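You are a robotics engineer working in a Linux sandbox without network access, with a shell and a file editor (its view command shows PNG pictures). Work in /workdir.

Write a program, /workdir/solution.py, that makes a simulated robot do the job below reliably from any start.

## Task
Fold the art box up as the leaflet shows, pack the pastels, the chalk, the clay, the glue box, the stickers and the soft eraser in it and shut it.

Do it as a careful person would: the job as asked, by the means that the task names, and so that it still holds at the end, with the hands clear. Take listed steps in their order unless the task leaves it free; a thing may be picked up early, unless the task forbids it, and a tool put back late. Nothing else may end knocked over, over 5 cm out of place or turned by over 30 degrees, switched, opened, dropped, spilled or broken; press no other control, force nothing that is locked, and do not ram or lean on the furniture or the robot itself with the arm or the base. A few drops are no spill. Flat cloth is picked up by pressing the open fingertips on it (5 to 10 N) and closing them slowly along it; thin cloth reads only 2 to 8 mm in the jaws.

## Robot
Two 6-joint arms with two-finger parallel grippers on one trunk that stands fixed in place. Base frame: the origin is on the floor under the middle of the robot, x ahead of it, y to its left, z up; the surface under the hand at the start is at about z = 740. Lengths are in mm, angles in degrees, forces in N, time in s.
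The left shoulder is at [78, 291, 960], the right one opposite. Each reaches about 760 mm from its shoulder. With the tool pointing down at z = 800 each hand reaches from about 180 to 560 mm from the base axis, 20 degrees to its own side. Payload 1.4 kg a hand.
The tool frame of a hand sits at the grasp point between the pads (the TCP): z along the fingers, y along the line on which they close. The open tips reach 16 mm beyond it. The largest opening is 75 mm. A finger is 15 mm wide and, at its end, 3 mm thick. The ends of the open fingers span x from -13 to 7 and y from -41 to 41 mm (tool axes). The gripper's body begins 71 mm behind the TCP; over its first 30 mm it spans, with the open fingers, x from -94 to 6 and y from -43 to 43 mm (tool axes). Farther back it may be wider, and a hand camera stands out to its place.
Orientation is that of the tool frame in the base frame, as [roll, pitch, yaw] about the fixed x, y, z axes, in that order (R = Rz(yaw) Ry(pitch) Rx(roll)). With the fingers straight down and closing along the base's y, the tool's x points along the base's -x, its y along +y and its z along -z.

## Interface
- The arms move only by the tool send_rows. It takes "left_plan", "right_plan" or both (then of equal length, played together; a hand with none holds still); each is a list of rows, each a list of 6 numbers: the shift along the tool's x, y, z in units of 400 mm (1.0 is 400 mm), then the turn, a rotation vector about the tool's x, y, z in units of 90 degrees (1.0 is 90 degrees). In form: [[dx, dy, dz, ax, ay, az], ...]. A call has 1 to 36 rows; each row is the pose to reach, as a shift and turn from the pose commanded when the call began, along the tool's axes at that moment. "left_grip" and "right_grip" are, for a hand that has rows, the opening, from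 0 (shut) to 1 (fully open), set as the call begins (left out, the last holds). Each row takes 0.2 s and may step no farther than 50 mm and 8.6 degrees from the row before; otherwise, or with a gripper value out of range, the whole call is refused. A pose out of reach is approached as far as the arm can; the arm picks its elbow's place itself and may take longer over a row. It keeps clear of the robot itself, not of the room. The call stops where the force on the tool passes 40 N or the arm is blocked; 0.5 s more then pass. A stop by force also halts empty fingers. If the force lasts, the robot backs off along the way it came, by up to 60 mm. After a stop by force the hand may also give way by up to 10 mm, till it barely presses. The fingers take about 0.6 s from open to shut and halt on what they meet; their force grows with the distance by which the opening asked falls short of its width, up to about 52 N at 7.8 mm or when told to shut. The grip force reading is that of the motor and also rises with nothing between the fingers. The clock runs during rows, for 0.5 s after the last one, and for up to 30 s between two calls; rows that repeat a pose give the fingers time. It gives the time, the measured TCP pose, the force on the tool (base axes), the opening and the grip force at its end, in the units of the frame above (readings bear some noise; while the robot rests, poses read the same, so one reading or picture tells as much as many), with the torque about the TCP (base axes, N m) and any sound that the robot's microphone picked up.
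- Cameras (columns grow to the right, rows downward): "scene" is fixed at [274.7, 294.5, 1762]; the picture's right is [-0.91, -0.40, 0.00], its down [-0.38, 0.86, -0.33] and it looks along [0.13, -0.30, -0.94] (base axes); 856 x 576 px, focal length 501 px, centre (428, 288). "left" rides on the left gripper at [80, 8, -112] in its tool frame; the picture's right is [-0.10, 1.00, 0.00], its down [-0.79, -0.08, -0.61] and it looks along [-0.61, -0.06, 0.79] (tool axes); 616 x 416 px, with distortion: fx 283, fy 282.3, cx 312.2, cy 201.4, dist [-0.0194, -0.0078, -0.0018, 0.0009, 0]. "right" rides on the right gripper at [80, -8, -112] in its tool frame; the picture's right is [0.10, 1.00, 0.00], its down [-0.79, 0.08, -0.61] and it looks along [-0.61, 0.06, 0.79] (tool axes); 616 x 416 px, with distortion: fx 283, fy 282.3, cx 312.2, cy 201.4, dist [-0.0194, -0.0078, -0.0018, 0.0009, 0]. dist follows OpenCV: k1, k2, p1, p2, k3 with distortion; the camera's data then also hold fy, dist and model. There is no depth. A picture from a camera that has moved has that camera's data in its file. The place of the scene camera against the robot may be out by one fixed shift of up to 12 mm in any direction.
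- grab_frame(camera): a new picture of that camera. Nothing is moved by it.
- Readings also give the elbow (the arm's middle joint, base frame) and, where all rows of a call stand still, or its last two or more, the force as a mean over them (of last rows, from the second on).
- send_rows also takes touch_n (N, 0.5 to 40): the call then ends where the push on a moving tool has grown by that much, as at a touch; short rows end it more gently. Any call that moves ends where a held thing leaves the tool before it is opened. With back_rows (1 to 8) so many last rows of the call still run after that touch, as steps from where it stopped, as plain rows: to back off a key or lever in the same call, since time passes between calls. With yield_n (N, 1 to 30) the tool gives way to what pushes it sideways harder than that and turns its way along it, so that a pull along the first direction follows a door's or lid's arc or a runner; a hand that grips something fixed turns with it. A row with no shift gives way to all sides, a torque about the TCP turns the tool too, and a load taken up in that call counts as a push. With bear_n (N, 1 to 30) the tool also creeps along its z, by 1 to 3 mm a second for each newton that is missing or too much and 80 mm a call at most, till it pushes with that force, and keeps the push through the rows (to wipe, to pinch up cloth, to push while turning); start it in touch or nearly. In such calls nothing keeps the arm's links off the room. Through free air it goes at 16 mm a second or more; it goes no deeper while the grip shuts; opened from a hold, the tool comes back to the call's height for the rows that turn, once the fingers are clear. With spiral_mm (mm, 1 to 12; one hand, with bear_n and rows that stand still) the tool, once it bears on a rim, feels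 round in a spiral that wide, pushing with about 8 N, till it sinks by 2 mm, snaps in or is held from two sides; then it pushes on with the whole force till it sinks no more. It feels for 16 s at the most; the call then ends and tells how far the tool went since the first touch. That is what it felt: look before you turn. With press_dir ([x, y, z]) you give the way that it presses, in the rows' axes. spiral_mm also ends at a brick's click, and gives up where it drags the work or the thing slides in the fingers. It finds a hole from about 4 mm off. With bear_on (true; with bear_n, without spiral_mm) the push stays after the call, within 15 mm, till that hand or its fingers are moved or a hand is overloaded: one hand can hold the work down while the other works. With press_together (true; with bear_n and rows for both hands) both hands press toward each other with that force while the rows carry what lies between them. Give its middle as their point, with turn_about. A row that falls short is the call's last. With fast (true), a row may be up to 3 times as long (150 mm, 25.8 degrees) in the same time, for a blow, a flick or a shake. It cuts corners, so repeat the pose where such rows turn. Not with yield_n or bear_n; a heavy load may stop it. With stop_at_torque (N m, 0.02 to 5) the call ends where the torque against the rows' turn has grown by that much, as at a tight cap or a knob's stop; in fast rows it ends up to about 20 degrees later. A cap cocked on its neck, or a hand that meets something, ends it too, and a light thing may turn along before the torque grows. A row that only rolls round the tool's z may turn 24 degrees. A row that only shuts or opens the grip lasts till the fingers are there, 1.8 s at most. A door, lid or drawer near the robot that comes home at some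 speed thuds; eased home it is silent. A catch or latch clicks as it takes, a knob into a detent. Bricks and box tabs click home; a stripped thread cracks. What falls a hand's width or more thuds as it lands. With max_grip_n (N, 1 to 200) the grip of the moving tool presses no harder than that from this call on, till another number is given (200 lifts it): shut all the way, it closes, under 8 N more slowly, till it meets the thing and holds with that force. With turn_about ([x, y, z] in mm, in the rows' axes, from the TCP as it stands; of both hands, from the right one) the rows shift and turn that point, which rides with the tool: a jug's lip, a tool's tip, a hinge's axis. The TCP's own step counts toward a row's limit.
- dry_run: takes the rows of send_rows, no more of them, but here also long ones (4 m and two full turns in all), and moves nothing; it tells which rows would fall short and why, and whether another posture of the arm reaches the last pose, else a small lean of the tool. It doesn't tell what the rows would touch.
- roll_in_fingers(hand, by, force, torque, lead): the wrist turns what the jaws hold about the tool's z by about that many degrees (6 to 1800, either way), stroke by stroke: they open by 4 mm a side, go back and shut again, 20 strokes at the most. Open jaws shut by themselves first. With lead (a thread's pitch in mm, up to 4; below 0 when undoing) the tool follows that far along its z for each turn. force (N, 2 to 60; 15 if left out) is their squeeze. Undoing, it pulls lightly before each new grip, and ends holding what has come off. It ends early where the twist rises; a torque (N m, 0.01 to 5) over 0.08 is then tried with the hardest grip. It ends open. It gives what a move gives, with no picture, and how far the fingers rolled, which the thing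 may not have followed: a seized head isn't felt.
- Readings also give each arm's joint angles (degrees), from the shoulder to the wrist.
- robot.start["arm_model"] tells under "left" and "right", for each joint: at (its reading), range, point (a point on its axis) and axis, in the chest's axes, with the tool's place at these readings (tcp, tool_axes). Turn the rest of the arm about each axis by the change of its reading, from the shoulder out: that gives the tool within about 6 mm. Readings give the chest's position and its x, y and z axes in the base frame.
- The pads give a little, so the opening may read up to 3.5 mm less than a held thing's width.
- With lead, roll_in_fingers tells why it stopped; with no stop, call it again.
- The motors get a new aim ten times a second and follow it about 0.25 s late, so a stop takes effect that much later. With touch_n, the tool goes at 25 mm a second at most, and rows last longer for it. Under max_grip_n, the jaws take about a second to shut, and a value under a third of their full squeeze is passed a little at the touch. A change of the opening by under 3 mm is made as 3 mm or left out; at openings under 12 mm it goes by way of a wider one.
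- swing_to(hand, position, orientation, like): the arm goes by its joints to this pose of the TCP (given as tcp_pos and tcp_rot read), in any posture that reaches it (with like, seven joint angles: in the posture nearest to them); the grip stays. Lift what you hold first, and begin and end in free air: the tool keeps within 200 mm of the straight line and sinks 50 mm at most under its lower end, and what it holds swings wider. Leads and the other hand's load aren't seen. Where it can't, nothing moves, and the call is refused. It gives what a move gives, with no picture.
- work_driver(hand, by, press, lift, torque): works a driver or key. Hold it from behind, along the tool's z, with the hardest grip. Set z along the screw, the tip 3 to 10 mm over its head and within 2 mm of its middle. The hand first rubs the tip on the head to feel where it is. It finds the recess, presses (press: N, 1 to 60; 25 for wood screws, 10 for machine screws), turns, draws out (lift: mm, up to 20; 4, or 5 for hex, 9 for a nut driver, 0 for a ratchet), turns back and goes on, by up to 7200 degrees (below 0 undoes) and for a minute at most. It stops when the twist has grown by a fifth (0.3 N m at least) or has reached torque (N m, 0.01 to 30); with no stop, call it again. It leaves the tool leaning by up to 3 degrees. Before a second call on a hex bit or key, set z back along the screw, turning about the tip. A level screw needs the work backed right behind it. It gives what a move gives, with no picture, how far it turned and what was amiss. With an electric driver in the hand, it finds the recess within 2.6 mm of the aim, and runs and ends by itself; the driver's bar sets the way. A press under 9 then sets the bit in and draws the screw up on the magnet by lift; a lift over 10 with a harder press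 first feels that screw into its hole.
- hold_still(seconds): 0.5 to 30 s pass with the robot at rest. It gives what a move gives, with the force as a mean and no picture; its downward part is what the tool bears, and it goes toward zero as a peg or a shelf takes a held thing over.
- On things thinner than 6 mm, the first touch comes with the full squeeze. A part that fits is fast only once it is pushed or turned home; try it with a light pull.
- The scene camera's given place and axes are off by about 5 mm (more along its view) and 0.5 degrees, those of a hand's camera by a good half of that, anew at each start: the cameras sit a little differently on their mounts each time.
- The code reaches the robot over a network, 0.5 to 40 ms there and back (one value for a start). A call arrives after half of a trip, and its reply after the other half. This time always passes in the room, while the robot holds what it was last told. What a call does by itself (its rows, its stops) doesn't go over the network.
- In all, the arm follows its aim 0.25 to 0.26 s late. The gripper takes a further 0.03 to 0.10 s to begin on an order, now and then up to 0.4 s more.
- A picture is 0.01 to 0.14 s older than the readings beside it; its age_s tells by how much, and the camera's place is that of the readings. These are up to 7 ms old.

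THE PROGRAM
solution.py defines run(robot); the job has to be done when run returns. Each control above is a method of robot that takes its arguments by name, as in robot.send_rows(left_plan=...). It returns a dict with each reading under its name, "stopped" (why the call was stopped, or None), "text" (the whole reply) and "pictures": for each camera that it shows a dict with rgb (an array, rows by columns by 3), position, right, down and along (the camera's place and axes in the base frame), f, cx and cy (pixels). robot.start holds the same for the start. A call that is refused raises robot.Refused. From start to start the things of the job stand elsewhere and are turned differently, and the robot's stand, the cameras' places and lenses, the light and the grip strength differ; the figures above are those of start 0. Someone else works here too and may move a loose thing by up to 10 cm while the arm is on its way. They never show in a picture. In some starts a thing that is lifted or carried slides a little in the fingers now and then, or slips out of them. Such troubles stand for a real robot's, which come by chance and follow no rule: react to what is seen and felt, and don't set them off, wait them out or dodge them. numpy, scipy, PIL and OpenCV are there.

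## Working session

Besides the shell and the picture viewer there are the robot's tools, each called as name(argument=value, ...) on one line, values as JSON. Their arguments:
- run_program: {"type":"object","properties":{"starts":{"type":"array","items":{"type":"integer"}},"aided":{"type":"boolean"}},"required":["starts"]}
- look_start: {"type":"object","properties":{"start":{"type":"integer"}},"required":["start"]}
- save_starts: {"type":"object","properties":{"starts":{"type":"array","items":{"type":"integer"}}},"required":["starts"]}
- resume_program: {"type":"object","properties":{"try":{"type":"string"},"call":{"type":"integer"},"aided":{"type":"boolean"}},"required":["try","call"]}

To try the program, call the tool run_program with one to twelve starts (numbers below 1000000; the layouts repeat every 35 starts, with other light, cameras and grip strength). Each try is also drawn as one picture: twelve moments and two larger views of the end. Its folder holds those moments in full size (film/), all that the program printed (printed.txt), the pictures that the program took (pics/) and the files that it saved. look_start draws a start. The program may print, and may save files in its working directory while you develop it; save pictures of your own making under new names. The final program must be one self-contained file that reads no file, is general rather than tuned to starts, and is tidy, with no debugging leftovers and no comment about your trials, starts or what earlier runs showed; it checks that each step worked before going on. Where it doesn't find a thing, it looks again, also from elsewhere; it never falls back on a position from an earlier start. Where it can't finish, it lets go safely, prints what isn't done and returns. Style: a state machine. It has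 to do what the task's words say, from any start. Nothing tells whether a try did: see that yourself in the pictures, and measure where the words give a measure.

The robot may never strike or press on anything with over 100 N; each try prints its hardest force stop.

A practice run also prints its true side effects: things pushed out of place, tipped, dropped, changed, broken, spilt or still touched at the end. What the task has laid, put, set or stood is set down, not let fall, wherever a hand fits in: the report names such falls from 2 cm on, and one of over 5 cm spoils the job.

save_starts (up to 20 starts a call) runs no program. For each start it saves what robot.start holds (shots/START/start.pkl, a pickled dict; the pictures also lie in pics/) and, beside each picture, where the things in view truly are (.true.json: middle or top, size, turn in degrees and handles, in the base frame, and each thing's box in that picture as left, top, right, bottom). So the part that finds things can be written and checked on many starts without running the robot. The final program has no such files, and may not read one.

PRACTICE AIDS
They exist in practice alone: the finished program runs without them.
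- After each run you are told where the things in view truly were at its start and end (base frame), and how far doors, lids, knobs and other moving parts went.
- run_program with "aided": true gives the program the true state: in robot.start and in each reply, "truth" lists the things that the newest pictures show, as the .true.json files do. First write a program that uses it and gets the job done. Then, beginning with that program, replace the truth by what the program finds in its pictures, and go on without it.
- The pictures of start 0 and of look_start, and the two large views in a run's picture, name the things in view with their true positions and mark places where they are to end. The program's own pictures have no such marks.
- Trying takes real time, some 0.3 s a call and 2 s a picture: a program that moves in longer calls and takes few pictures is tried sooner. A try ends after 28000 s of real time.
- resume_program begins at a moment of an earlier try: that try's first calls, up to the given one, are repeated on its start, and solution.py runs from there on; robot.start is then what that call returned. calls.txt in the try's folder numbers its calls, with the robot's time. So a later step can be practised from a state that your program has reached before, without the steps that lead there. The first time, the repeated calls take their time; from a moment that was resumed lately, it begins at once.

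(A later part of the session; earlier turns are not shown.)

```bash
cd /workdir; wc -l src/*.py; cat src/f_body.py
```

```text
   121 src/a_math.py
   124 src/b_arm.py
    96 src/c_box.py
   125 src/d_view.py
   232 src/e_track.py
   240 src/e_where.py
   238 src/f_body.py
   311 src/h_moves.py
   189 src/i_survey.py
   430 src/j_work.py
   485 src/k_job.py
  2591 total


# ---------------------------------------------------------------- moving the arms

class Trouble(Exception):
    """A step cannot be done as things stand."""


class NoWay(Trouble):
    """An arm cannot get where it should; it has run into nothing."""


class Step(namedtuple('Step', 'pose force point', defaults=((0, 0, 0), TIP))):
    """A pose of the tool, and the force with which a point of the tool is to push there."""

    def moved(self, T):
        return Step(T @ self.pose, T[:3, :3] @ np.asarray(self.force, float), self.point)


def steps(path, T=np.eye(4)):
    """A pose, a step or a list of them as a list of steps, moved by T."""
    path = path if isinstance(path, list) else [path]
    return [(step if isinstance(step, Step) else Step(step)).moved(T) for step in path]


class Arm:
    """An arm's readings, and its kinematics both as read (plain) and as calibrated (kin)."""
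    adrift = True  # whether the commanded pose is known only roughly
    holding = False  # whether the jaws are shut on something
    load = None  # the thing that it carries

    def __init__(self, side, mirror=1):
        self.side, self.mirror = side, mirror
        self.plain, self.kin = Kinematics(side), Kinematics(side, 0 * ARM_DOUBT)
        self.name = side if mirror == 1 else {'left': 'right', 'right': 'left'}[side]
        self.camera = Camera(self.name, self)
        self.command = self.goal = None

    def read(self, reply):
        self.q = np.array(reply[self.name + '_joint angles'], float)[JOINTS]
        turn = Rotation.from_euler('xyz', reply[self.name + '_tcp_rot'], degrees=True).as_matrix()
        self.reported = self.reflect(pose(reply[self.name + '_tcp_pos'], turn))
        self.force = np.multiply(reply[self.name + '_wrist_force'], [1, self.mirror, 1])
        self.opening = reply[self.name + '_grip_width']
        if self.command is None:
            self.command = self.goal = self.reported

    def reflect(self, T):
        """Turns a pose as the robot has it into the one that the program has, or back."""
        return T * np.outer([1, self.mirror, 1, 1], [1, self.mirror, 1, 1])

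    @property
    def pose(self):
        """Where the tool really is."""
        return self.kin.forward(self.q) @ inv(self.plain.forward(self.q)) @ self.reported

    def solve(self, poses):
        return self.kin.inverse(poses)

    def command_for(self, step):
        """The pose to command: beyond the step's by as much as the soft joints give under its force."""
        q, slack = self.solve(step.pose)
        if slack < -2:
            raise NoWay(f'a pose is out of reach of the {self.name} arm')
        T, points, axes = self.kin.chain(q)
        torques = np.cross(axes, (app(T, step.point) - points) / 1000) @ np.asarray(step.force, float)
        return self.plain.forward(q + np.degrees(torques / STIFFNESS) + torques * FLEX)


class Body:
    """Both arms, and what they have to keep clear of.

    With mirror = -1 the program sees the robot and the room with left and right swapped.
    """

    def __init__(self, robot):
        self.robot, self.reply = robot, robot.start
        self.reset(1)

    def reset(self, mirror):
        self.left, self.right, self.scene = Arm('left', mirror), Arm('right', mirror), Camera('scene')
        self.mirror, self.box, self.blocks, self.heard = mirror, None, {}, ''
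        self.note(self.reply)

    def note(self, reply):
        self.reply = {name: value for name, value in reply.items() if name != 'pictures'}
        for arm in (self.left, self.right):
            arm.read(reply)
        self.heard += ' '.join(line for line in reply.get('text', '').split('\n') if line.startswith('heard'))
        return reply

    def other(self, arm):
        return self.right if arm is self.left else self.left

    def see(self, camera):
        balls = [arm.kin.balls(arm.q, arm.opening) for arm in (self.left, self.right)]
        picture = self.robot.grab_frame(camera=camera.name)['pictures'][camera.name]
        return View(camera, picture if self.mirror == 1 else reflected(picture), [np.concatenate(part) for part in zip(*balls)])

    def anchor(self, arm):
        """Commands a pose outright, so that rows count from a known one. The hand must be in free air."""
        T = arm.reflect(arm.command)
        turn = Rotation.from_matrix(T[:3, :3]).as_euler('xyz', degrees=True)
        self.note(self.robot.swing_to(hand=arm.name, position=T[:3, 3].tolist(), orientation=turn.tolist()))
        arm.adrift = False

    def room(self, arm, q, opening, box=None, other=None, touching=(), skip=()):
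        """The least room round the arm in each posture.

        The fingers may meet the panels in touching, and with the floor the table; what is in skip does not count at all.
        """
        centres, radii = arm.kin.balls(q, opening)
        hand = slice(FINGER_BALLS, len(radii) - 12)
        own = np.linalg.norm(centres[..., hand, None, :] - centres[..., None, -3:, :], axis=-1) - radii[hand, None] - radii[-3:] - 5
        centres, radii = centres[..., :-1, :], radii[:-1]
        if arm.load is not None:
            T = arm.kin.forward(q) @ arm.load.pose
            length, width, height = arm.load.size
            spots = np.array([(x * (length - height) / 2, y * (width - height) / 2, 0)
                              for x in (-1, -0.33, 0.33, 1) for y in (-1, 1)])
            held = spots @ np.swapaxes(T[..., :3, :3], -1, -2) + T[..., None, :3, 3]
            centres, radii = np.concatenate([centres, held], -2), np.r_[radii, np.full(len(spots), height * 0.6)]
        room = Block(pose(TRUNK.mean(0)), TRUNK[1] - TRUNK[0]).room(centres, radii + 12)
        if 'partner' not in skip:
            partner = self.other(arm)
            others, other_radii = partner.kin.balls(partner.q if other is None else other, partner.opening)
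            squares = (centres ** 2).sum(-1)[..., None] + (others ** 2).sum(-1) - 2 * centres @ others.T
            room = np.minimum(room, (np.sqrt(np.maximum(squares, 0)) - 1.25 * other_radii).min(-1) - 1.25 * radii - 4)
        for name, block in self.blocks.items():
            if name not in skip:
                room = np.minimum(room, block.room(centres, radii))
        if (box or self.box) is not None:
            room = np.minimum(room, (box or self.box).room(centres, radii, skip, touching))
        height = (centres[..., 2] - radii - TABLE)[..., FINGER_BALLS * ('floor' in touching):]
        return np.min([room.min(-1), height.min(-1), own.min((-1, -2))], 0)

    def margin(self, arm, poses, opening, box=None, other=None, touching=PANELS, skip=()):
        """For each pose the least of the joints' slack and the room round the arm; below 0 it will not do."""
        q, margin = arm.solve(np.asarray(poses))
        reached = margin > 0
        if reached.any():
            room = self.room(arm, q[reached], np.broadcast_to(opening, margin.shape)[reached], box, other, touching, skip)
            margin[reached] = np.minimum(margin[reached], room)
        return margin

    def route(self, arm, goal, opening, skip=0):
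        """Postures that lead to the goal through free air, and by how much they keep clear; skip rules out the likeliest."""
        first = arm.plain.inverse(arm.command)[0]
        last, slack = arm.solve(goal)
        if slack < -2:
            raise NoWay(f'a pose is out of reach of the {arm.name} arm')
        levers = np.array([8, 8, 6, 4, 3.5, 2.5])  # about how many mm the hand moves for a degree of each joint
        ends = self.room(arm, np.array([first, last]), opening)
        random, count = np.random.default_rng(skip), 160
        spread = np.linspace(0.2, 1, count)[:, None]

        def raised(q, level):
            moves = random.uniform([0, 0, -60], [130, 80, 130], (count, 3)) * spread ** 0.5
            moves[:5] = np.outer(level, [1, 0, 0])
            T = arm.kin.forward(q)
            inward = unit((arm.kin.base - T[:3, 3]) * [1, 1, 0])
            lifted, slack = arm.solve(np.array([up(pose(max(pull, 0) * inward) @ T @ pose([0, 0, -back]), height) for height, back, pull in moves]))
            return np.where(slack[:, None] > 0, lifted, q)

        starts, stops = raised(first, np.arange(5) * 40), raised(last, np.arange(5) * 40)
        middles = (starts + stops) / 2
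        middles[5:] += (spread * random.normal([-4, -5, 0, 0, 0, 0], [18, 14, 18, 20, 20, 20], (count, 6)))[5:]
        routes = np.stack(np.broadcast_arrays(first, starts, np.clip(middles, *(LIMITS + [3, -3]).T), stops, last), 1)
        costs = np.linalg.norm(np.diff(routes, axis=1) * levers, axis=-1).sum(1)
        costs += 4 * (arm.load is not None) * arm.kin.forward(routes)[..., 2, 3].max(1)
        best = None
        for stops in routes[np.argsort(costs)[skip:]]:
            way = np.vstack([np.linspace(a, b, int(np.linalg.norm((a - b) * levers) / 25) + 2)[1:]
                             for a, b in zip(stops, stops[1:]) if np.abs(a - b).max() > 0.01] or [last])
            wanted = np.minimum(ends[0] + 0.1 * np.linalg.norm((way - first) * levers, axis=1),
                                ends[1] + 0.1 * np.linalg.norm((way - last) * levers, axis=1))
            spare = (self.room(arm, way, opening) - np.minimum(wanted - 3, 20)).min()
            if best is None or spare > best[1]:
                best = way, spare
            if spare >= 0:
                break
        return best

    def travel(self, arm, goal, opening=None):
        """Goes to a pose through free air."""
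        for skip in (0, 10, 30):
            way, spare = self.route(arm, goal, max(arm.opening, opening or 0), skip)
            if spare < -22:
                raise NoWay(f'there is no free way for the {arm.name} arm')
            arm.goal, commands = goal, list(arm.plain.forward(way[(len(way) - 1) % 2::2]))
            try:
                self.play({arm: commands}, {} if opening is None else {arm: opening}, 49 if arm.load is None else 26, 8.4)
            except NoWay:
                continue
            if arm.adrift or (gap(arm.command, arm.reported) > [20, 8]).any():
                self.anchor(arm)
            return
        raise NoWay(f'the {arm.name} arm does not get where it should')

    def go(self, paths, openings=(), **options):
        """Moves one arm or both along straight lines through their steps."""
        paths = {arm: steps(path) for arm, path in paths.items()}
        commands = {arm: [arm.command_for(step) for step in path] for arm, path in paths.items()}
        for arm, path in paths.items():
            arm.goal = path[-1].pose
        self.play(commands, dict(openings), **options)

    def grip(self, arm, opening, wait=3, **options):
        self.play({arm: [arm.command]}, {arm: opening}, wait=wait, **options)

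    def play(self, commands, openings, stride=25, turn=8, wait=0, **options):
        """Sends the commanded poses as rows; wait rows more repeat the last."""
        rows = {arm: [arm.command] for arm in commands}
        for k in range(max(map(len, commands.values()))):
            legs = {arm: (rows[arm][-1], path[min(k, len(path) - 1)]) for arm, path in commands.items()}
            count = max(1, math.ceil(max((gap(*leg) / [stride, turn]).max() for leg in legs.values())))
            for arm, leg in legs.items():
                rows[arm] += [blend(*leg, (i + 1) / count) for i in range(count)]
        rows = {arm: path[1:] + path[-1:] * wait for arm, path in rows.items()}
        while any(rows.values()):
            call, done = dict(options), 36
            for arm, path in rows.items():
                shifts = [arm.reflect(inv(arm.command) @ row) for row in path[:done]]
                call[arm.name + '_plan'] = [np.r_[T[:3, 3] / 400, logr(T[:3, :3]) / (np.pi / 2)].tolist() for T in shifts]
                if arm in openings:
                    call[arm.name + '_grip'] = float(np.clip(openings[arm] / OPEN, 0, 1))
                arm.holding = openings.get(arm, 0) == 0 and (arm.holding or openings.get(arm) == 0) and arm.opening > 0.7
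            reply = self.note(self.robot.send_rows(**call))
            stop = reply['stopped'] or ''
            failed = stop or 'out of reach' in reply['text']
            for arm, path in rows.items():
                arm.command, arm.adrift = (arm.reported, True) if failed else (path[:done][-1], arm.adrift)
            if 'left the tool' in stop and not any(arm.holding and arm.name in stop for arm in rows):
                done = int(re.search(r'row (\d+)', stop + ' row 1')[1])  # the fingers only lost touch with something
                return self.play({arm: path[min(done, len(path) - 1):] for arm, path in rows.items()}, openings, stride, turn, **options)
            if failed:
                raise Trouble(f'an arm was {stop}') if stop else NoWay('a move fell short')
            rows = {arm: path[done:] for arm, path in rows.items()}
```

```bash
cd /workdir; cat src/j_work.py
```

```text
# ---------------------------------------------------------------- working on the box

class Worker(Lookout):
    """Plans and does the single moves on the box."""
    hold = None  # the right hand's pose in the box's frame while it holds the front wall
    pressing = False  # whether the left hand holds the floor down
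    locked = False  # whether the front wall is locked

    def follow(self, arm, path, opening=None, **options):
        """Moves through steps that are given in the box's frame."""
        self.go({arm: steps(path, self.box.floor)}, {} if opening is None else {arm: opening}, **options)

    def follow_both(self, left_path, right_path, openings=(), **options):
        self.go({self.left: steps(left_path, self.box.floor), self.right: steps(right_path, self.box.floor)}, openings, **options)

    def approach(self, arm, path, opening):
        self.travel(arm, self.box.floor @ steps(path)[0].pose, opening)

    def lift_off(self, arm, height=60):
        self.go({arm: [up(arm.pose, 5), up(arm.pose, height)]})

    def hold_down(self, arm, path, opening):
        self.approach(arm, path, opening)
        self.follow(arm, path[1], wait=1)
        self.follow(arm, path[2:], stride=5, wait=1)

    def hook(self, arm, path):
        self.approach(arm, path, HOOK_OPENING)
        self.follow(arm, path[1], wait=1)
        self.follow(arm, path[2:4], stride=5, wait=1)
        self.follow(arm, path[4:6], stride=5, wait=1)
        self.follow(arm, path[6:], stride=8, turn=5)

    def settle(self, arm, T):
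        """Goes to a pose close by and takes out what the arm's friction leaves it short by."""
        self.go({arm: T}, stride=10, wait=1)
        miss = (T[:3, 3] - arm.pose[:3, 3]) * [1, 1, 0]
        if np.linalg.norm(miss) > 1.5:
            self.go({arm: pose(miss) @ T}, wait=1)

    def drag(self, paths):
        """Draws something along the table under the shut fingers of one hand or both."""
        for arm, path in paths.items():
            self.travel(arm, path[0].pose, 0)
            self.settle(arm, path[1].pose)
        self.go({arm: path[2] for arm, path in paths.items()}, stride=5, wait=1)
        [self.rep('poked', arm) for arm in paths]
        self.go({arm: path[3:] for arm, path in paths.items()}, stride=10, turn=3, wait=2)
        [self.rep('drawn', arm) for arm in paths]
        self.go({arm: [up(arm.pose, 3), up(arm.pose, 40)] for arm in paths}, stride=8)

    def best_pokes(self, arm, floors, rows):
        """The poses of a hand that stays on one spot of the flat card as far as it can while the box goes through some places."""
        def flat_under(spot):
            return any(abs(self.box[name][2, 2]) > 0.995 and outside(self.box.corners(name)[:, :2], app(self.box.floor, spot)) < -10
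                       for name in NAMES)

        best = -np.inf, []
        for spot, stance in itertools.product(filter(flat_under, itertools.product((0, -65, 65), rows, [CARD / 2])), STANCES):
            points = np.array([app(floor, spot) for floor in floors])
            poses = pokes(arm, points, *stance)
            margins = np.minimum(self.margin(arm, poses, 0, skip=['partner']), self.table.depth(points) - 15)
            count = (margins > 6).cumprod().sum()
            worth = 30 * count + margins[:count].min(initial=20) + (abs(spot[1]) - abs(spot[0])) / 12 - abs(stance[0]) / 4
            best = max(best, (worth, poses[:count]), key=lambda pair: pair[0])
        return best[1]

    def plan_drag(self, place):
        """The places through which the box can be drawn toward a place, and the hands' poses.

        The box lags behind the fingers, so they go farther than it is to. One hand alone cannot turn it.
        """
        here, front, back, lag = self.box.floor, (-115, -55), (113, 175, 230, 280), 0.8
        for goal, rows in ((place, {self.left: back, self.right: front}), (pose(place[:3, 3], here[:3, :3]), {self.right: front + (55,)})):
            travel = max(np.linalg.norm(app(goal, spot) - app(here, spot)) for spot in ([0, -115, 0], [0, 280, 0]))
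            parts = np.linspace(0, np.clip(230 / (travel + 1), 0.5, 1 / lag), 9)
            poses = {arm: self.best_pokes(arm, [blend(here, goal, part) for part in parts], rows[arm]) for arm in rows}
            count = min(map(len, poses.values())) if len(rows) > 1 else min(len(poses[self.right]), 4)
            if count > 2:
                return [blend(here, goal, lag * part) for part in parts[:count]], {arm: path[:count] for arm, path in poses.items()}
        raise NoWay('the hands cannot draw the box to its place')

    def drag_box(self, floors, poses, force):
        self.drag({arm: drag_path(path, force) for arm, path in poses.items()})
        self.box, self.pressing = self.box.but(floors[-1]), False
        self.look(2.5 * ON_TABLE)

    def hold_floor(self, place):
        """Holds the floor down with the left hand; a box that has strayed from its place is drawn back first."""
        if (gap(self.box.floor, place) > [35, 8]).any():
            self.lift_off(self.left, 70 * self.pressing)
            self.drag_box(*self.plan_drag(place), 10)
            self.rest(self.right)
        if not self.pressing:
            self.hold_down(self.left, FLOOR_PRESS, OPEN)
            self.pressing = True

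    def hold_front(self):
        if self.hold is None:
            self.approach(self.right, up(FRONT_HOLD, 55), 28)
            self.follow(self.right, FRONT_HOLD, wait=1)
            self.grip(self.right, 0, max_grip_n=200)
            self.rep('front', self.right)
            if not 5 < self.right.opening < 14:
                raise Trouble('the front wall is not in the jaws')
            self.hold = FRONT_HOLD
        if self.pressing:
            self.lift_off(self.left, 70)
            self.pressing = False

    def release_front(self):
        if self.hold is not None:
            self.grip(self.right, 30)
            self.lift_off(self.right, 55)
            self.hold = None

    def room_for(self, box):
        """The least room round a box."""
        rim = rim_of(box)[::4]
        return min([block.room(rim, 0).min() for block in (Block(pose(TRUNK.mean(0)), TRUNK[1] - TRUNK[0]), *self.blocks.values())])

    def leeway(self, box):
        """What it is worth that a box leaves room round itself, and over each thing for a hand."""
        rim = rim_of(box)[::4]
        return min(self.room_for(box), 40) / 5 + sum(min(block.room(rim * [1, 1, 0] + [0, 0, block.pose[2, 3]], 0).min() - 60, 0) / 4 for block in self.things())

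    def places(self, wanted=None):
        """Where the box could be put, each place with its worth: the nearer to the wanted place or to where it is, the better.

        At a wanted place it is let go, so the table has to reach under its back wall, where the lid weighs on it.
        """
        here = self.box.floor
        grid = itertools.product(range(345, 521, 25), range(-180, 96, 25), range(-38, 46, 8)) if self.hold is not None else ()
        places = [T for T in itertools.starmap(on_table, grid) if self.table.depth(T[:3, 3]) > 70]
        if wanted is None:
            return [(0, here)] + [(-3 - gap(here, T) @ [0.02, 0.1], T) for T in places]
        return [(self.leeway(self.box.but(T)) - gap(wanted, T) @ [0.1, 0.25] + min(self.table.depth(app(T, [0, 100, 0])) - 35, 0), T)
                for T in [here] + places]

    def best_way(self, arm, ways, places=None):
        """The best of some ways to do a step: (worth, place for the box, way), or None."""
        partner, options, best = self.other(arm), [], None
        costs, spots = map(np.array, zip(*places or [(0, self.box.floor)]))

        @functools.cache
        def free(k):
            return k == 0 or min(self.room_for(self.box.but(blend(self.box.floor, spots[k], part))) for part in (1, 0.7, 0.35)) > 12

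        for way in ways:
            if self.hold is not None and way.partner is None:
                way = way._replace(partner=[box.floor @ self.hold for box in way.states])
            slack = arm.solve(spots[:, None] @ poses_of(way.path))[1].min(1)
            if way.partner:
                slack = np.minimum(slack, partner.solve(spots[:, None] @ np.array(way.partner))[1].min(1))
            options += [(way.worth + costs[k], min(slack[k], 12), k, way) for k in np.flatnonzero(slack > 2)]
        options = (option for option in sorted(options, key=lambda option: -option[0] - option[1]) if free(option[2]))
        for worth, margin, k, way in itertools.islice(options, 1500):
            least = max(2, best[0] - worth) if best else 2
            if best and margin <= least:
                break
            postures = arm.solve(spots[k] @ poses_of(way.path))[0]
            others = partner.solve(spots[k] @ np.array(way.partner))[0] if way.partner else [None] * len(postures)
            for box, q, opening, other in list(zip(way.states, postures, way.openings, others))[::-1]:
                box = box.but(spots[k] @ box.floor)
                margin = min(margin, self.room(arm, q, opening, box, other, PANELS))
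                if other is not None and margin > least:
                    margin = min(margin, self.room(partner, other, 20, touching=PANELS, skip=[*PANELS, 'partner']))
                if self.hold is not None and margin > least:
                    margin = min(margin, self.room_for(box))
                if margin <= least:
                    break
            else:
                best = worth + margin, spots[k], way
        return best

    def choose(self, arm, ways, wanted=None):
        """Chooses one of some ways to do a step and a place for the box, and takes the box there."""
        best = self.best_way(arm, ways, self.places(wanted))
        if best is None:
            raise NoWay(f'the {arm.name} hand cannot reach its work')
        worth, place, way = best
        self.log('plan', round(worth), *[(place[:2, 3].round(), round(yaw_of(place)))] * int(gap(place, self.box.floor).max() > 0.1))
        if gap(place, self.box.floor).max() > 0.1:
            self.present(place)
        return way

    def present(self, place):
        """Slides the box to a place by its front wall, its back raised off the table."""
        lift = 12 if self.box.angles['back'] < 15 else 3
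        self.travel(self.left, pose([330, 380, 960], FRONT_GRIP))
        self.go({self.right: [floor @ self.hold for floor in (tilted(self.box.floor, lift), tilted(place, lift), place)]},
                turn=5, wait=1)
        self.box = self.box.but(place)
        self.look(back=(-5, 60))

    def slip_over(self, arm, grip):
        self.travel(arm, grip @ pose([0, 0, -FOLD_ENTRY]), FOLD_OPENING)
        self.go({arm: grip}, wait=1)

    def fold(self, arm, panel, ways, dwell=0):
        """Grips a panel, takes the box through the states of one of the ways, and lets go.

        A crease that is folded right over is held there for dwell rows, so that it springs back less.
        """
        way = self.choose(arm, ways)
        grip = inv(way.states[1][panel]) @ way.path[1].pose
        states = [box.but(self.box.floor @ box.floor) for box in way.states[1:-1]]
        if gap(states[0].floor, self.box.floor)[1] > 5:
            self.go({self.right: states[0].floor @ self.hold}, turn=4, wait=1)
            self.box = self.box.but(states[0].floor)
            self.look(IN_HAND, back=(-20, 10))

        def both(states):
            paths = {arm: [box[panel] @ grip for box in states]}
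            return paths if self.hold is None else {**paths, self.right: [box.floor @ self.hold for box in states]}

        self.slip_over(arm, self.box[panel] @ grip)
        self.go(both(states[:1]), {arm: 0}, wait=3, max_grip_n=200)
        self.rep('grip', arm)
        self.go(both(states[1:13]), wait=1 + dwell * (states[12].angles[panel] > 135))
        self.rep('bent', arm)
        self.go(both(states[13:]), wait=1)
        self.box = states[-1]
        self.grip(arm, 12, 2)
        self.grip(arm, 25, 1)
        self.go({arm: arm.goal @ pose([0, 0, -FOLD_ENTRY])})

    def sweep(self, arm, way):
        self.approach(arm, way.path, way.openings[0])
        self.follow(arm, way.path[1], wait=1)
        for opening, stage in itertools.groupby(zip(way.openings[2:], way.path[2:]), key=lambda pair: pair[0]):
            self.follow(arm, [step for _, step in stage], opening, stride=10, wait=0 if opening else 2, max_grip_n=200)
            self.rep(f'swept {opening}', arm)


# ---------------------------------------------------------------- moving things

GRIP_FORCE, OVER_WALLS = 12, 62
Load = namedtuple('Load', 'name pose size')  # what a hand carries, with its pose in the tool frame


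class Mover(Worker):
    """Picks things up and sets them down."""

    def thing_margin(self, arm, poses, opening, name):
        """The margins of a hand that works on a thing while the other one rests."""
        partner = self.other(arm)
        return self.margin(arm, poses, opening, other=partner.solve(REST[partner.side])[0], touching=['floor'], skip=[name])

    def plan_move(self, name, targets, block=None):
        """The best arm, grasp and target (worth, pose) for moving a thing; None if there is none."""
        if not targets:
            return None
        block, best = block or self.blocks[name], (-np.inf, None)
        choices, (worths, goals) = grasps(block.size), map(np.array, zip(*targets))
        for arm in (self.left, self.right):
            def margins(poses, openings, height):
                return np.minimum(np.min([self.thing_margin(arm, up(poses, h), openings, name) for h in (0, height / 2, height)], 0), 8)

            picks = margins(block.pose @ np.array([g.pose for g in choices]), [min(g.width + 26, OPEN) for g in choices], 40)
            for grasp, margin in sorted(zip(choices, picks), key=lambda pair: -pair[0].worth - pair[1]):
                if margin > 2 and grasp.worth + margin + worths.max() + 8 > best[0]:
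                    puts = margins(goals @ grasp.held, grasp.width + 8, OVER_WALLS)
                    scores = np.where(puts > 0, grasp.worth + margin + worths + puts, -np.inf)
                    best = max(best, (scores.max(), (arm, grasp, goals[scores.argmax()])), key=lambda pair: pair[0])
        return best[1]

    def slides(self, name):
        """The free ways (worth, shifts, arm) along which one of the arms might draw a thing over the table."""
        others = [other.room for key, other in self.blocks.items() if key != name] + [functools.partial(self.box.room, skip=['floor'])]
        outline = self.blocks[name].outline()
        crowding = min([room(outline, 0).min() for room in others] + [self.table.depth(outline).min() - 10])
        for turn, length in itertools.product(range(0, 360, 15), (25, 60, 100, 140, 180)):
            shifts = np.linspace(0, length, 7)[:, None] * Rz(turn)[:, 0]
            swept = outline + shifts[1:, None]
            rooms = np.min([room(swept, 0) for room in others] + [self.table.depth(swept) - 10], (0, 2))
            for arm in (self.left, self.right):
                awkward = stretch(arm, swept[-1].mean(0)) / 12 + max(stretch(arm, outline.mean(0)) - 250, 0) / 6
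                if rooms.min() > min(10, crowding - 1):
                    yield min(rooms[-1], 40) / 3 + min(rooms.min(), 25) / 3 - awkward - length / 50, shifts, arm

    def plan_draw(self, name, targets):
        """The best way (arm, where the thing ends, the hand's poses) to draw a thing toward where it can be picked up, or None."""
        block, fallback = self.blocks[name], None
        reach = np.divide(block.size[:2], 2) - 12

        def awkward(block):
            return min(stretch(arm, block.pose[:3, 3]) for arm in (self.left, self.right))

        def ways(arm, shifts):
            toward = unit((arm.kin.base - block.pose[:3, 3]) * [1, 1, 0]) @ block.pose[:3, :2]
            handles = [np.clip(part * toward, -reach, reach) for part in (0, 30, -30)]
            for handle, stance in itertools.product(handles, STANCES + CLOSE_STANCES):
                poses = pokes(arm, app(block.pose, [*handle, block.size[2] / 2]) + shifts, *stance)
                margin = arm.solve(poses)[1].min() > 3 and self.thing_margin(arm, poses, 0, name).min()
                if margin > 3:
                    yield min(margin, 15) - np.abs(stance) @ [0.17, 0.01, 0.03] - np.linalg.norm(handle) / 4, poses

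        for _, shifts, arm in sorted(self.slides(name), key=lambda slide: -slide[0])[:60]:
            _, poses = max(ways(arm, shifts), key=lambda way: way[0], default=(0, None))
            end = Block(pose(shifts[-1]) @ block.pose, block.size)
            if poses is not None and self.plan_move(name, targets, end):
                return arm, end, poses
            if poses is not None and awkward(end) < awkward(block) - 35:
                fallback = fallback or (arm, end, poses)
        return fallback

    def hover(self, arm, T, opening):
        """Goes to where the hand's camera sees what lies at a grasp, and takes pictures."""
        poses = np.array([T @ pose([0, 0, -back]) for back in range(120, 39, -20)])
        margins = np.minimum(self.margin(arm, poses, opening), 8)
        if margins.max() < 0:
            return []
        self.travel(arm, poses[margins.argmax()], opening)
        return [self.see(arm.camera), self.see(self.scene)]

    def still_there(self, arm, name, T):
        """Looks at a thing from over a pose, and tells whether it lies as it was thought to."""
        before = self.blocks[name]
        self.rest(self.other(arm))
        self.find_again(name, self.hover(arm, T, OPEN))
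        block = self.blocks[name] = self.blocks[name].aligned(before)
        self.log('  pick', name, arm.side, gap(block.pose, before.pose))
        return block.size == before.size and (gap(block.pose, before.pose) < [8, 8]).all()

    def draw(self, name, arm, end, poses):
        before = self.blocks[name]
        if self.still_there(arm, name, poses[0]):
            self.drag({arm: drag_path(pose(self.blocks[name].pose[:3, 3] - before.pose[:3, 3]) @ poses, 6)})
            self.blocks[name] = end
            self.find_again(name, self.hover(arm, poses[-1], OPEN))
            self.log('  drawn', name, gap(self.blocks[name].aligned(end).pose, end.pose))

    def grasp(self, name, arm, grasp):
        """Tries to pick a thing up, and tells whether it is in the hand."""
        if not self.still_there(arm, name, self.blocks[name].pose @ grasp.pose):
            return False
        T = self.blocks[name].pose @ grasp.pose
        self.travel(arm, up(T, 32), min(grasp.width + 26, OPEN))
        self.settle(arm, T)
        self.rep('at ' + name, arm)
        if arm.pose[2, 3] < T[2, 3] + 7:
            self.grip(arm, 0, 6, max_grip_n=GRIP_FORCE)
        if abs(arm.opening - grasp.width + 1.5) < 5:
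            arm.load = Load(name, inv(grasp.held), self.blocks.pop(name).size)
        else:
            self.grip(arm, min(grasp.width + 26, OPEN))
        self.go({arm: [up(T, 15), up(T, 40)]}, stride=10)
        self.rep('lifted', arm)
        return arm.load is not None

    def riders(self, name):
        """The things that lie on a thing."""
        block = self.blocks[name]
        return [key for key, other in self.blocks.items() if key in THINGS and other.bottom() > block.bottom() + 6
                and block.room(other.outline() * [1, 1, 0] + [0, 0, block.top()], 0).min() < 1]

    def pick(self, name, targets):
        """Picks a thing up, after freeing it and drawing it nearer if need be. Gives the arm, the grasp and the target, or None."""
        for rider in self.riders(name):
            self.park(rider, [self.box])
        for _ in range(7):
            plan = self.plan_move(name, targets)
            if plan is None:
                plan = self.plan_draw(name, targets)
                if plan is None:
                    return None
                self.log('draw', name, self.blocks[name].pose[:2, 3].round(), plan[1].pose[:2, 3].round())
                self.draw(name, *plan)
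            elif self.grasp(name, *plan[:2]):
                return plan
        raise Trouble(f'the {name} does not come into the hand')

    def move_thing(self, name, targets):
        """Takes a thing to one of the targets and looks where it lies; False if there is no way to."""
        plan = self.pick(name, targets)
        if plan is None:
            return False
        arm, grasp, target = plan
        T, size = target @ grasp.held, arm.load.size
        self.travel(arm, up(T, OVER_WALLS))
        self.settle(arm, up(T, 12))
        self.go({arm: Step(pose((T[:3, 3] - arm.pose[:3, 3]) * [0.5, 0.5, 0]) @ T, (0, 0, -2))}, stride=4, wait=1)
        self.rep('put', arm)
        self.grip(arm, grasp.width + 8)
        arm.load, self.blocks[name] = None, Block(target, size)
        self.go({arm: [up(T, 20), up(T, OVER_WALLS)]}, stride=12)
        self.find_again(name, looks=1)
        self.log('  put', name, gap(self.blocks[name].aligned(Block(target, size)).pose, target))
        return True

    def free_spots(self, name, boxes):
        """The best places (worth, pose) for a thing, clear of the box in these states: on the table, or else on another thing."""
        block, found = self.blocks[name], []
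        radius, height = np.hypot(*block.size[:2]) / 2, block.size[2] / 2
        spots = np.array(list(itertools.product(range(130, 631, 20), range(-700, 701, 20), [TABLE + height])))
        room = np.min([other.room(spots, radius + 25 * (key == 'table')) for key, other in self.blocks.items() if key != name]
                      + [box.room(spots, radius + 10) for box in boxes] + [self.table.depth(spots) - radius + 5], 0)
        for arm in (self.left, self.right):
            worth = np.minimum(room, 40) / 4 - np.maximum(stretch(arm, spots), 70) / 10 - np.linalg.norm(spots - block.pose[:3, 3], axis=1) / 60
            worth[room <= 20] = -np.inf
            found += [(worth[k], pose(spots[k], Rz(yaw))) for k in np.argsort(-worth)[:25] if room[k] > 20 for yaw in range(0, 360, 90)]
        for key, base in self.blocks.items():
            if key in THINGS and key != name and base.size[1] >= 30 and base.bottom() < TABLE + 2 and not self.riders(key):
                T = base.pose @ pose([0, 0, base.size[2] / 2 + height])
                if min(box.room(Block(T, block.size).outline() * [1, 1, 0] + [0, 0, TABLE], 0).min() for box in boxes) > 25:
                    found += [(-18 - gap(T, block.pose)[0] / 60, T @ pose(R=Rz(yaw))) for yaw in (0, 180)]
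        return found

    def park(self, name, boxes):
        if not self.move_thing(name, self.free_spots(name, boxes)):
            raise Trouble(f'the {name} cannot be moved to a better place')

    def let_go(self, arm):
        """Frees a hand after trouble: what it carries is set down where it is, and it backs away."""
        load, arm.load = arm.load, None
        if load is not None:
            T = arm.pose @ load.pose
            self.blocks[load.name] = Block(pose([*T[:2, 3], TABLE + load.size[2] / 2], Rz(yaw_of(T))), load.size)
            if arm.opening > 20 and 'left the tool' not in str(self.reply['stopped']):
                with contextlib.suppress(Trouble):
                    self.go({arm: up(arm.pose, self.blocks[load.name].pose[2, 3] - T[2, 3])}, touch_n=6)
        with contextlib.suppress(Trouble):
            self.go({arm: arm.pose}, {arm: min(arm.opening + 20, OPEN)}, wait=3, max_grip_n=200)
            if arm.pose[2, 3] < TABLE + 130:
                ways = np.array([up(arm.pose @ pose([0, 0, -back]), 60 - back) for back in (60, 40, 20, 0)])
                self.go({arm: ways[np.argmax(np.minimum(self.margin(arm, ways, arm.opening, touching=()), 10))]}, stride=12)
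        return load
```

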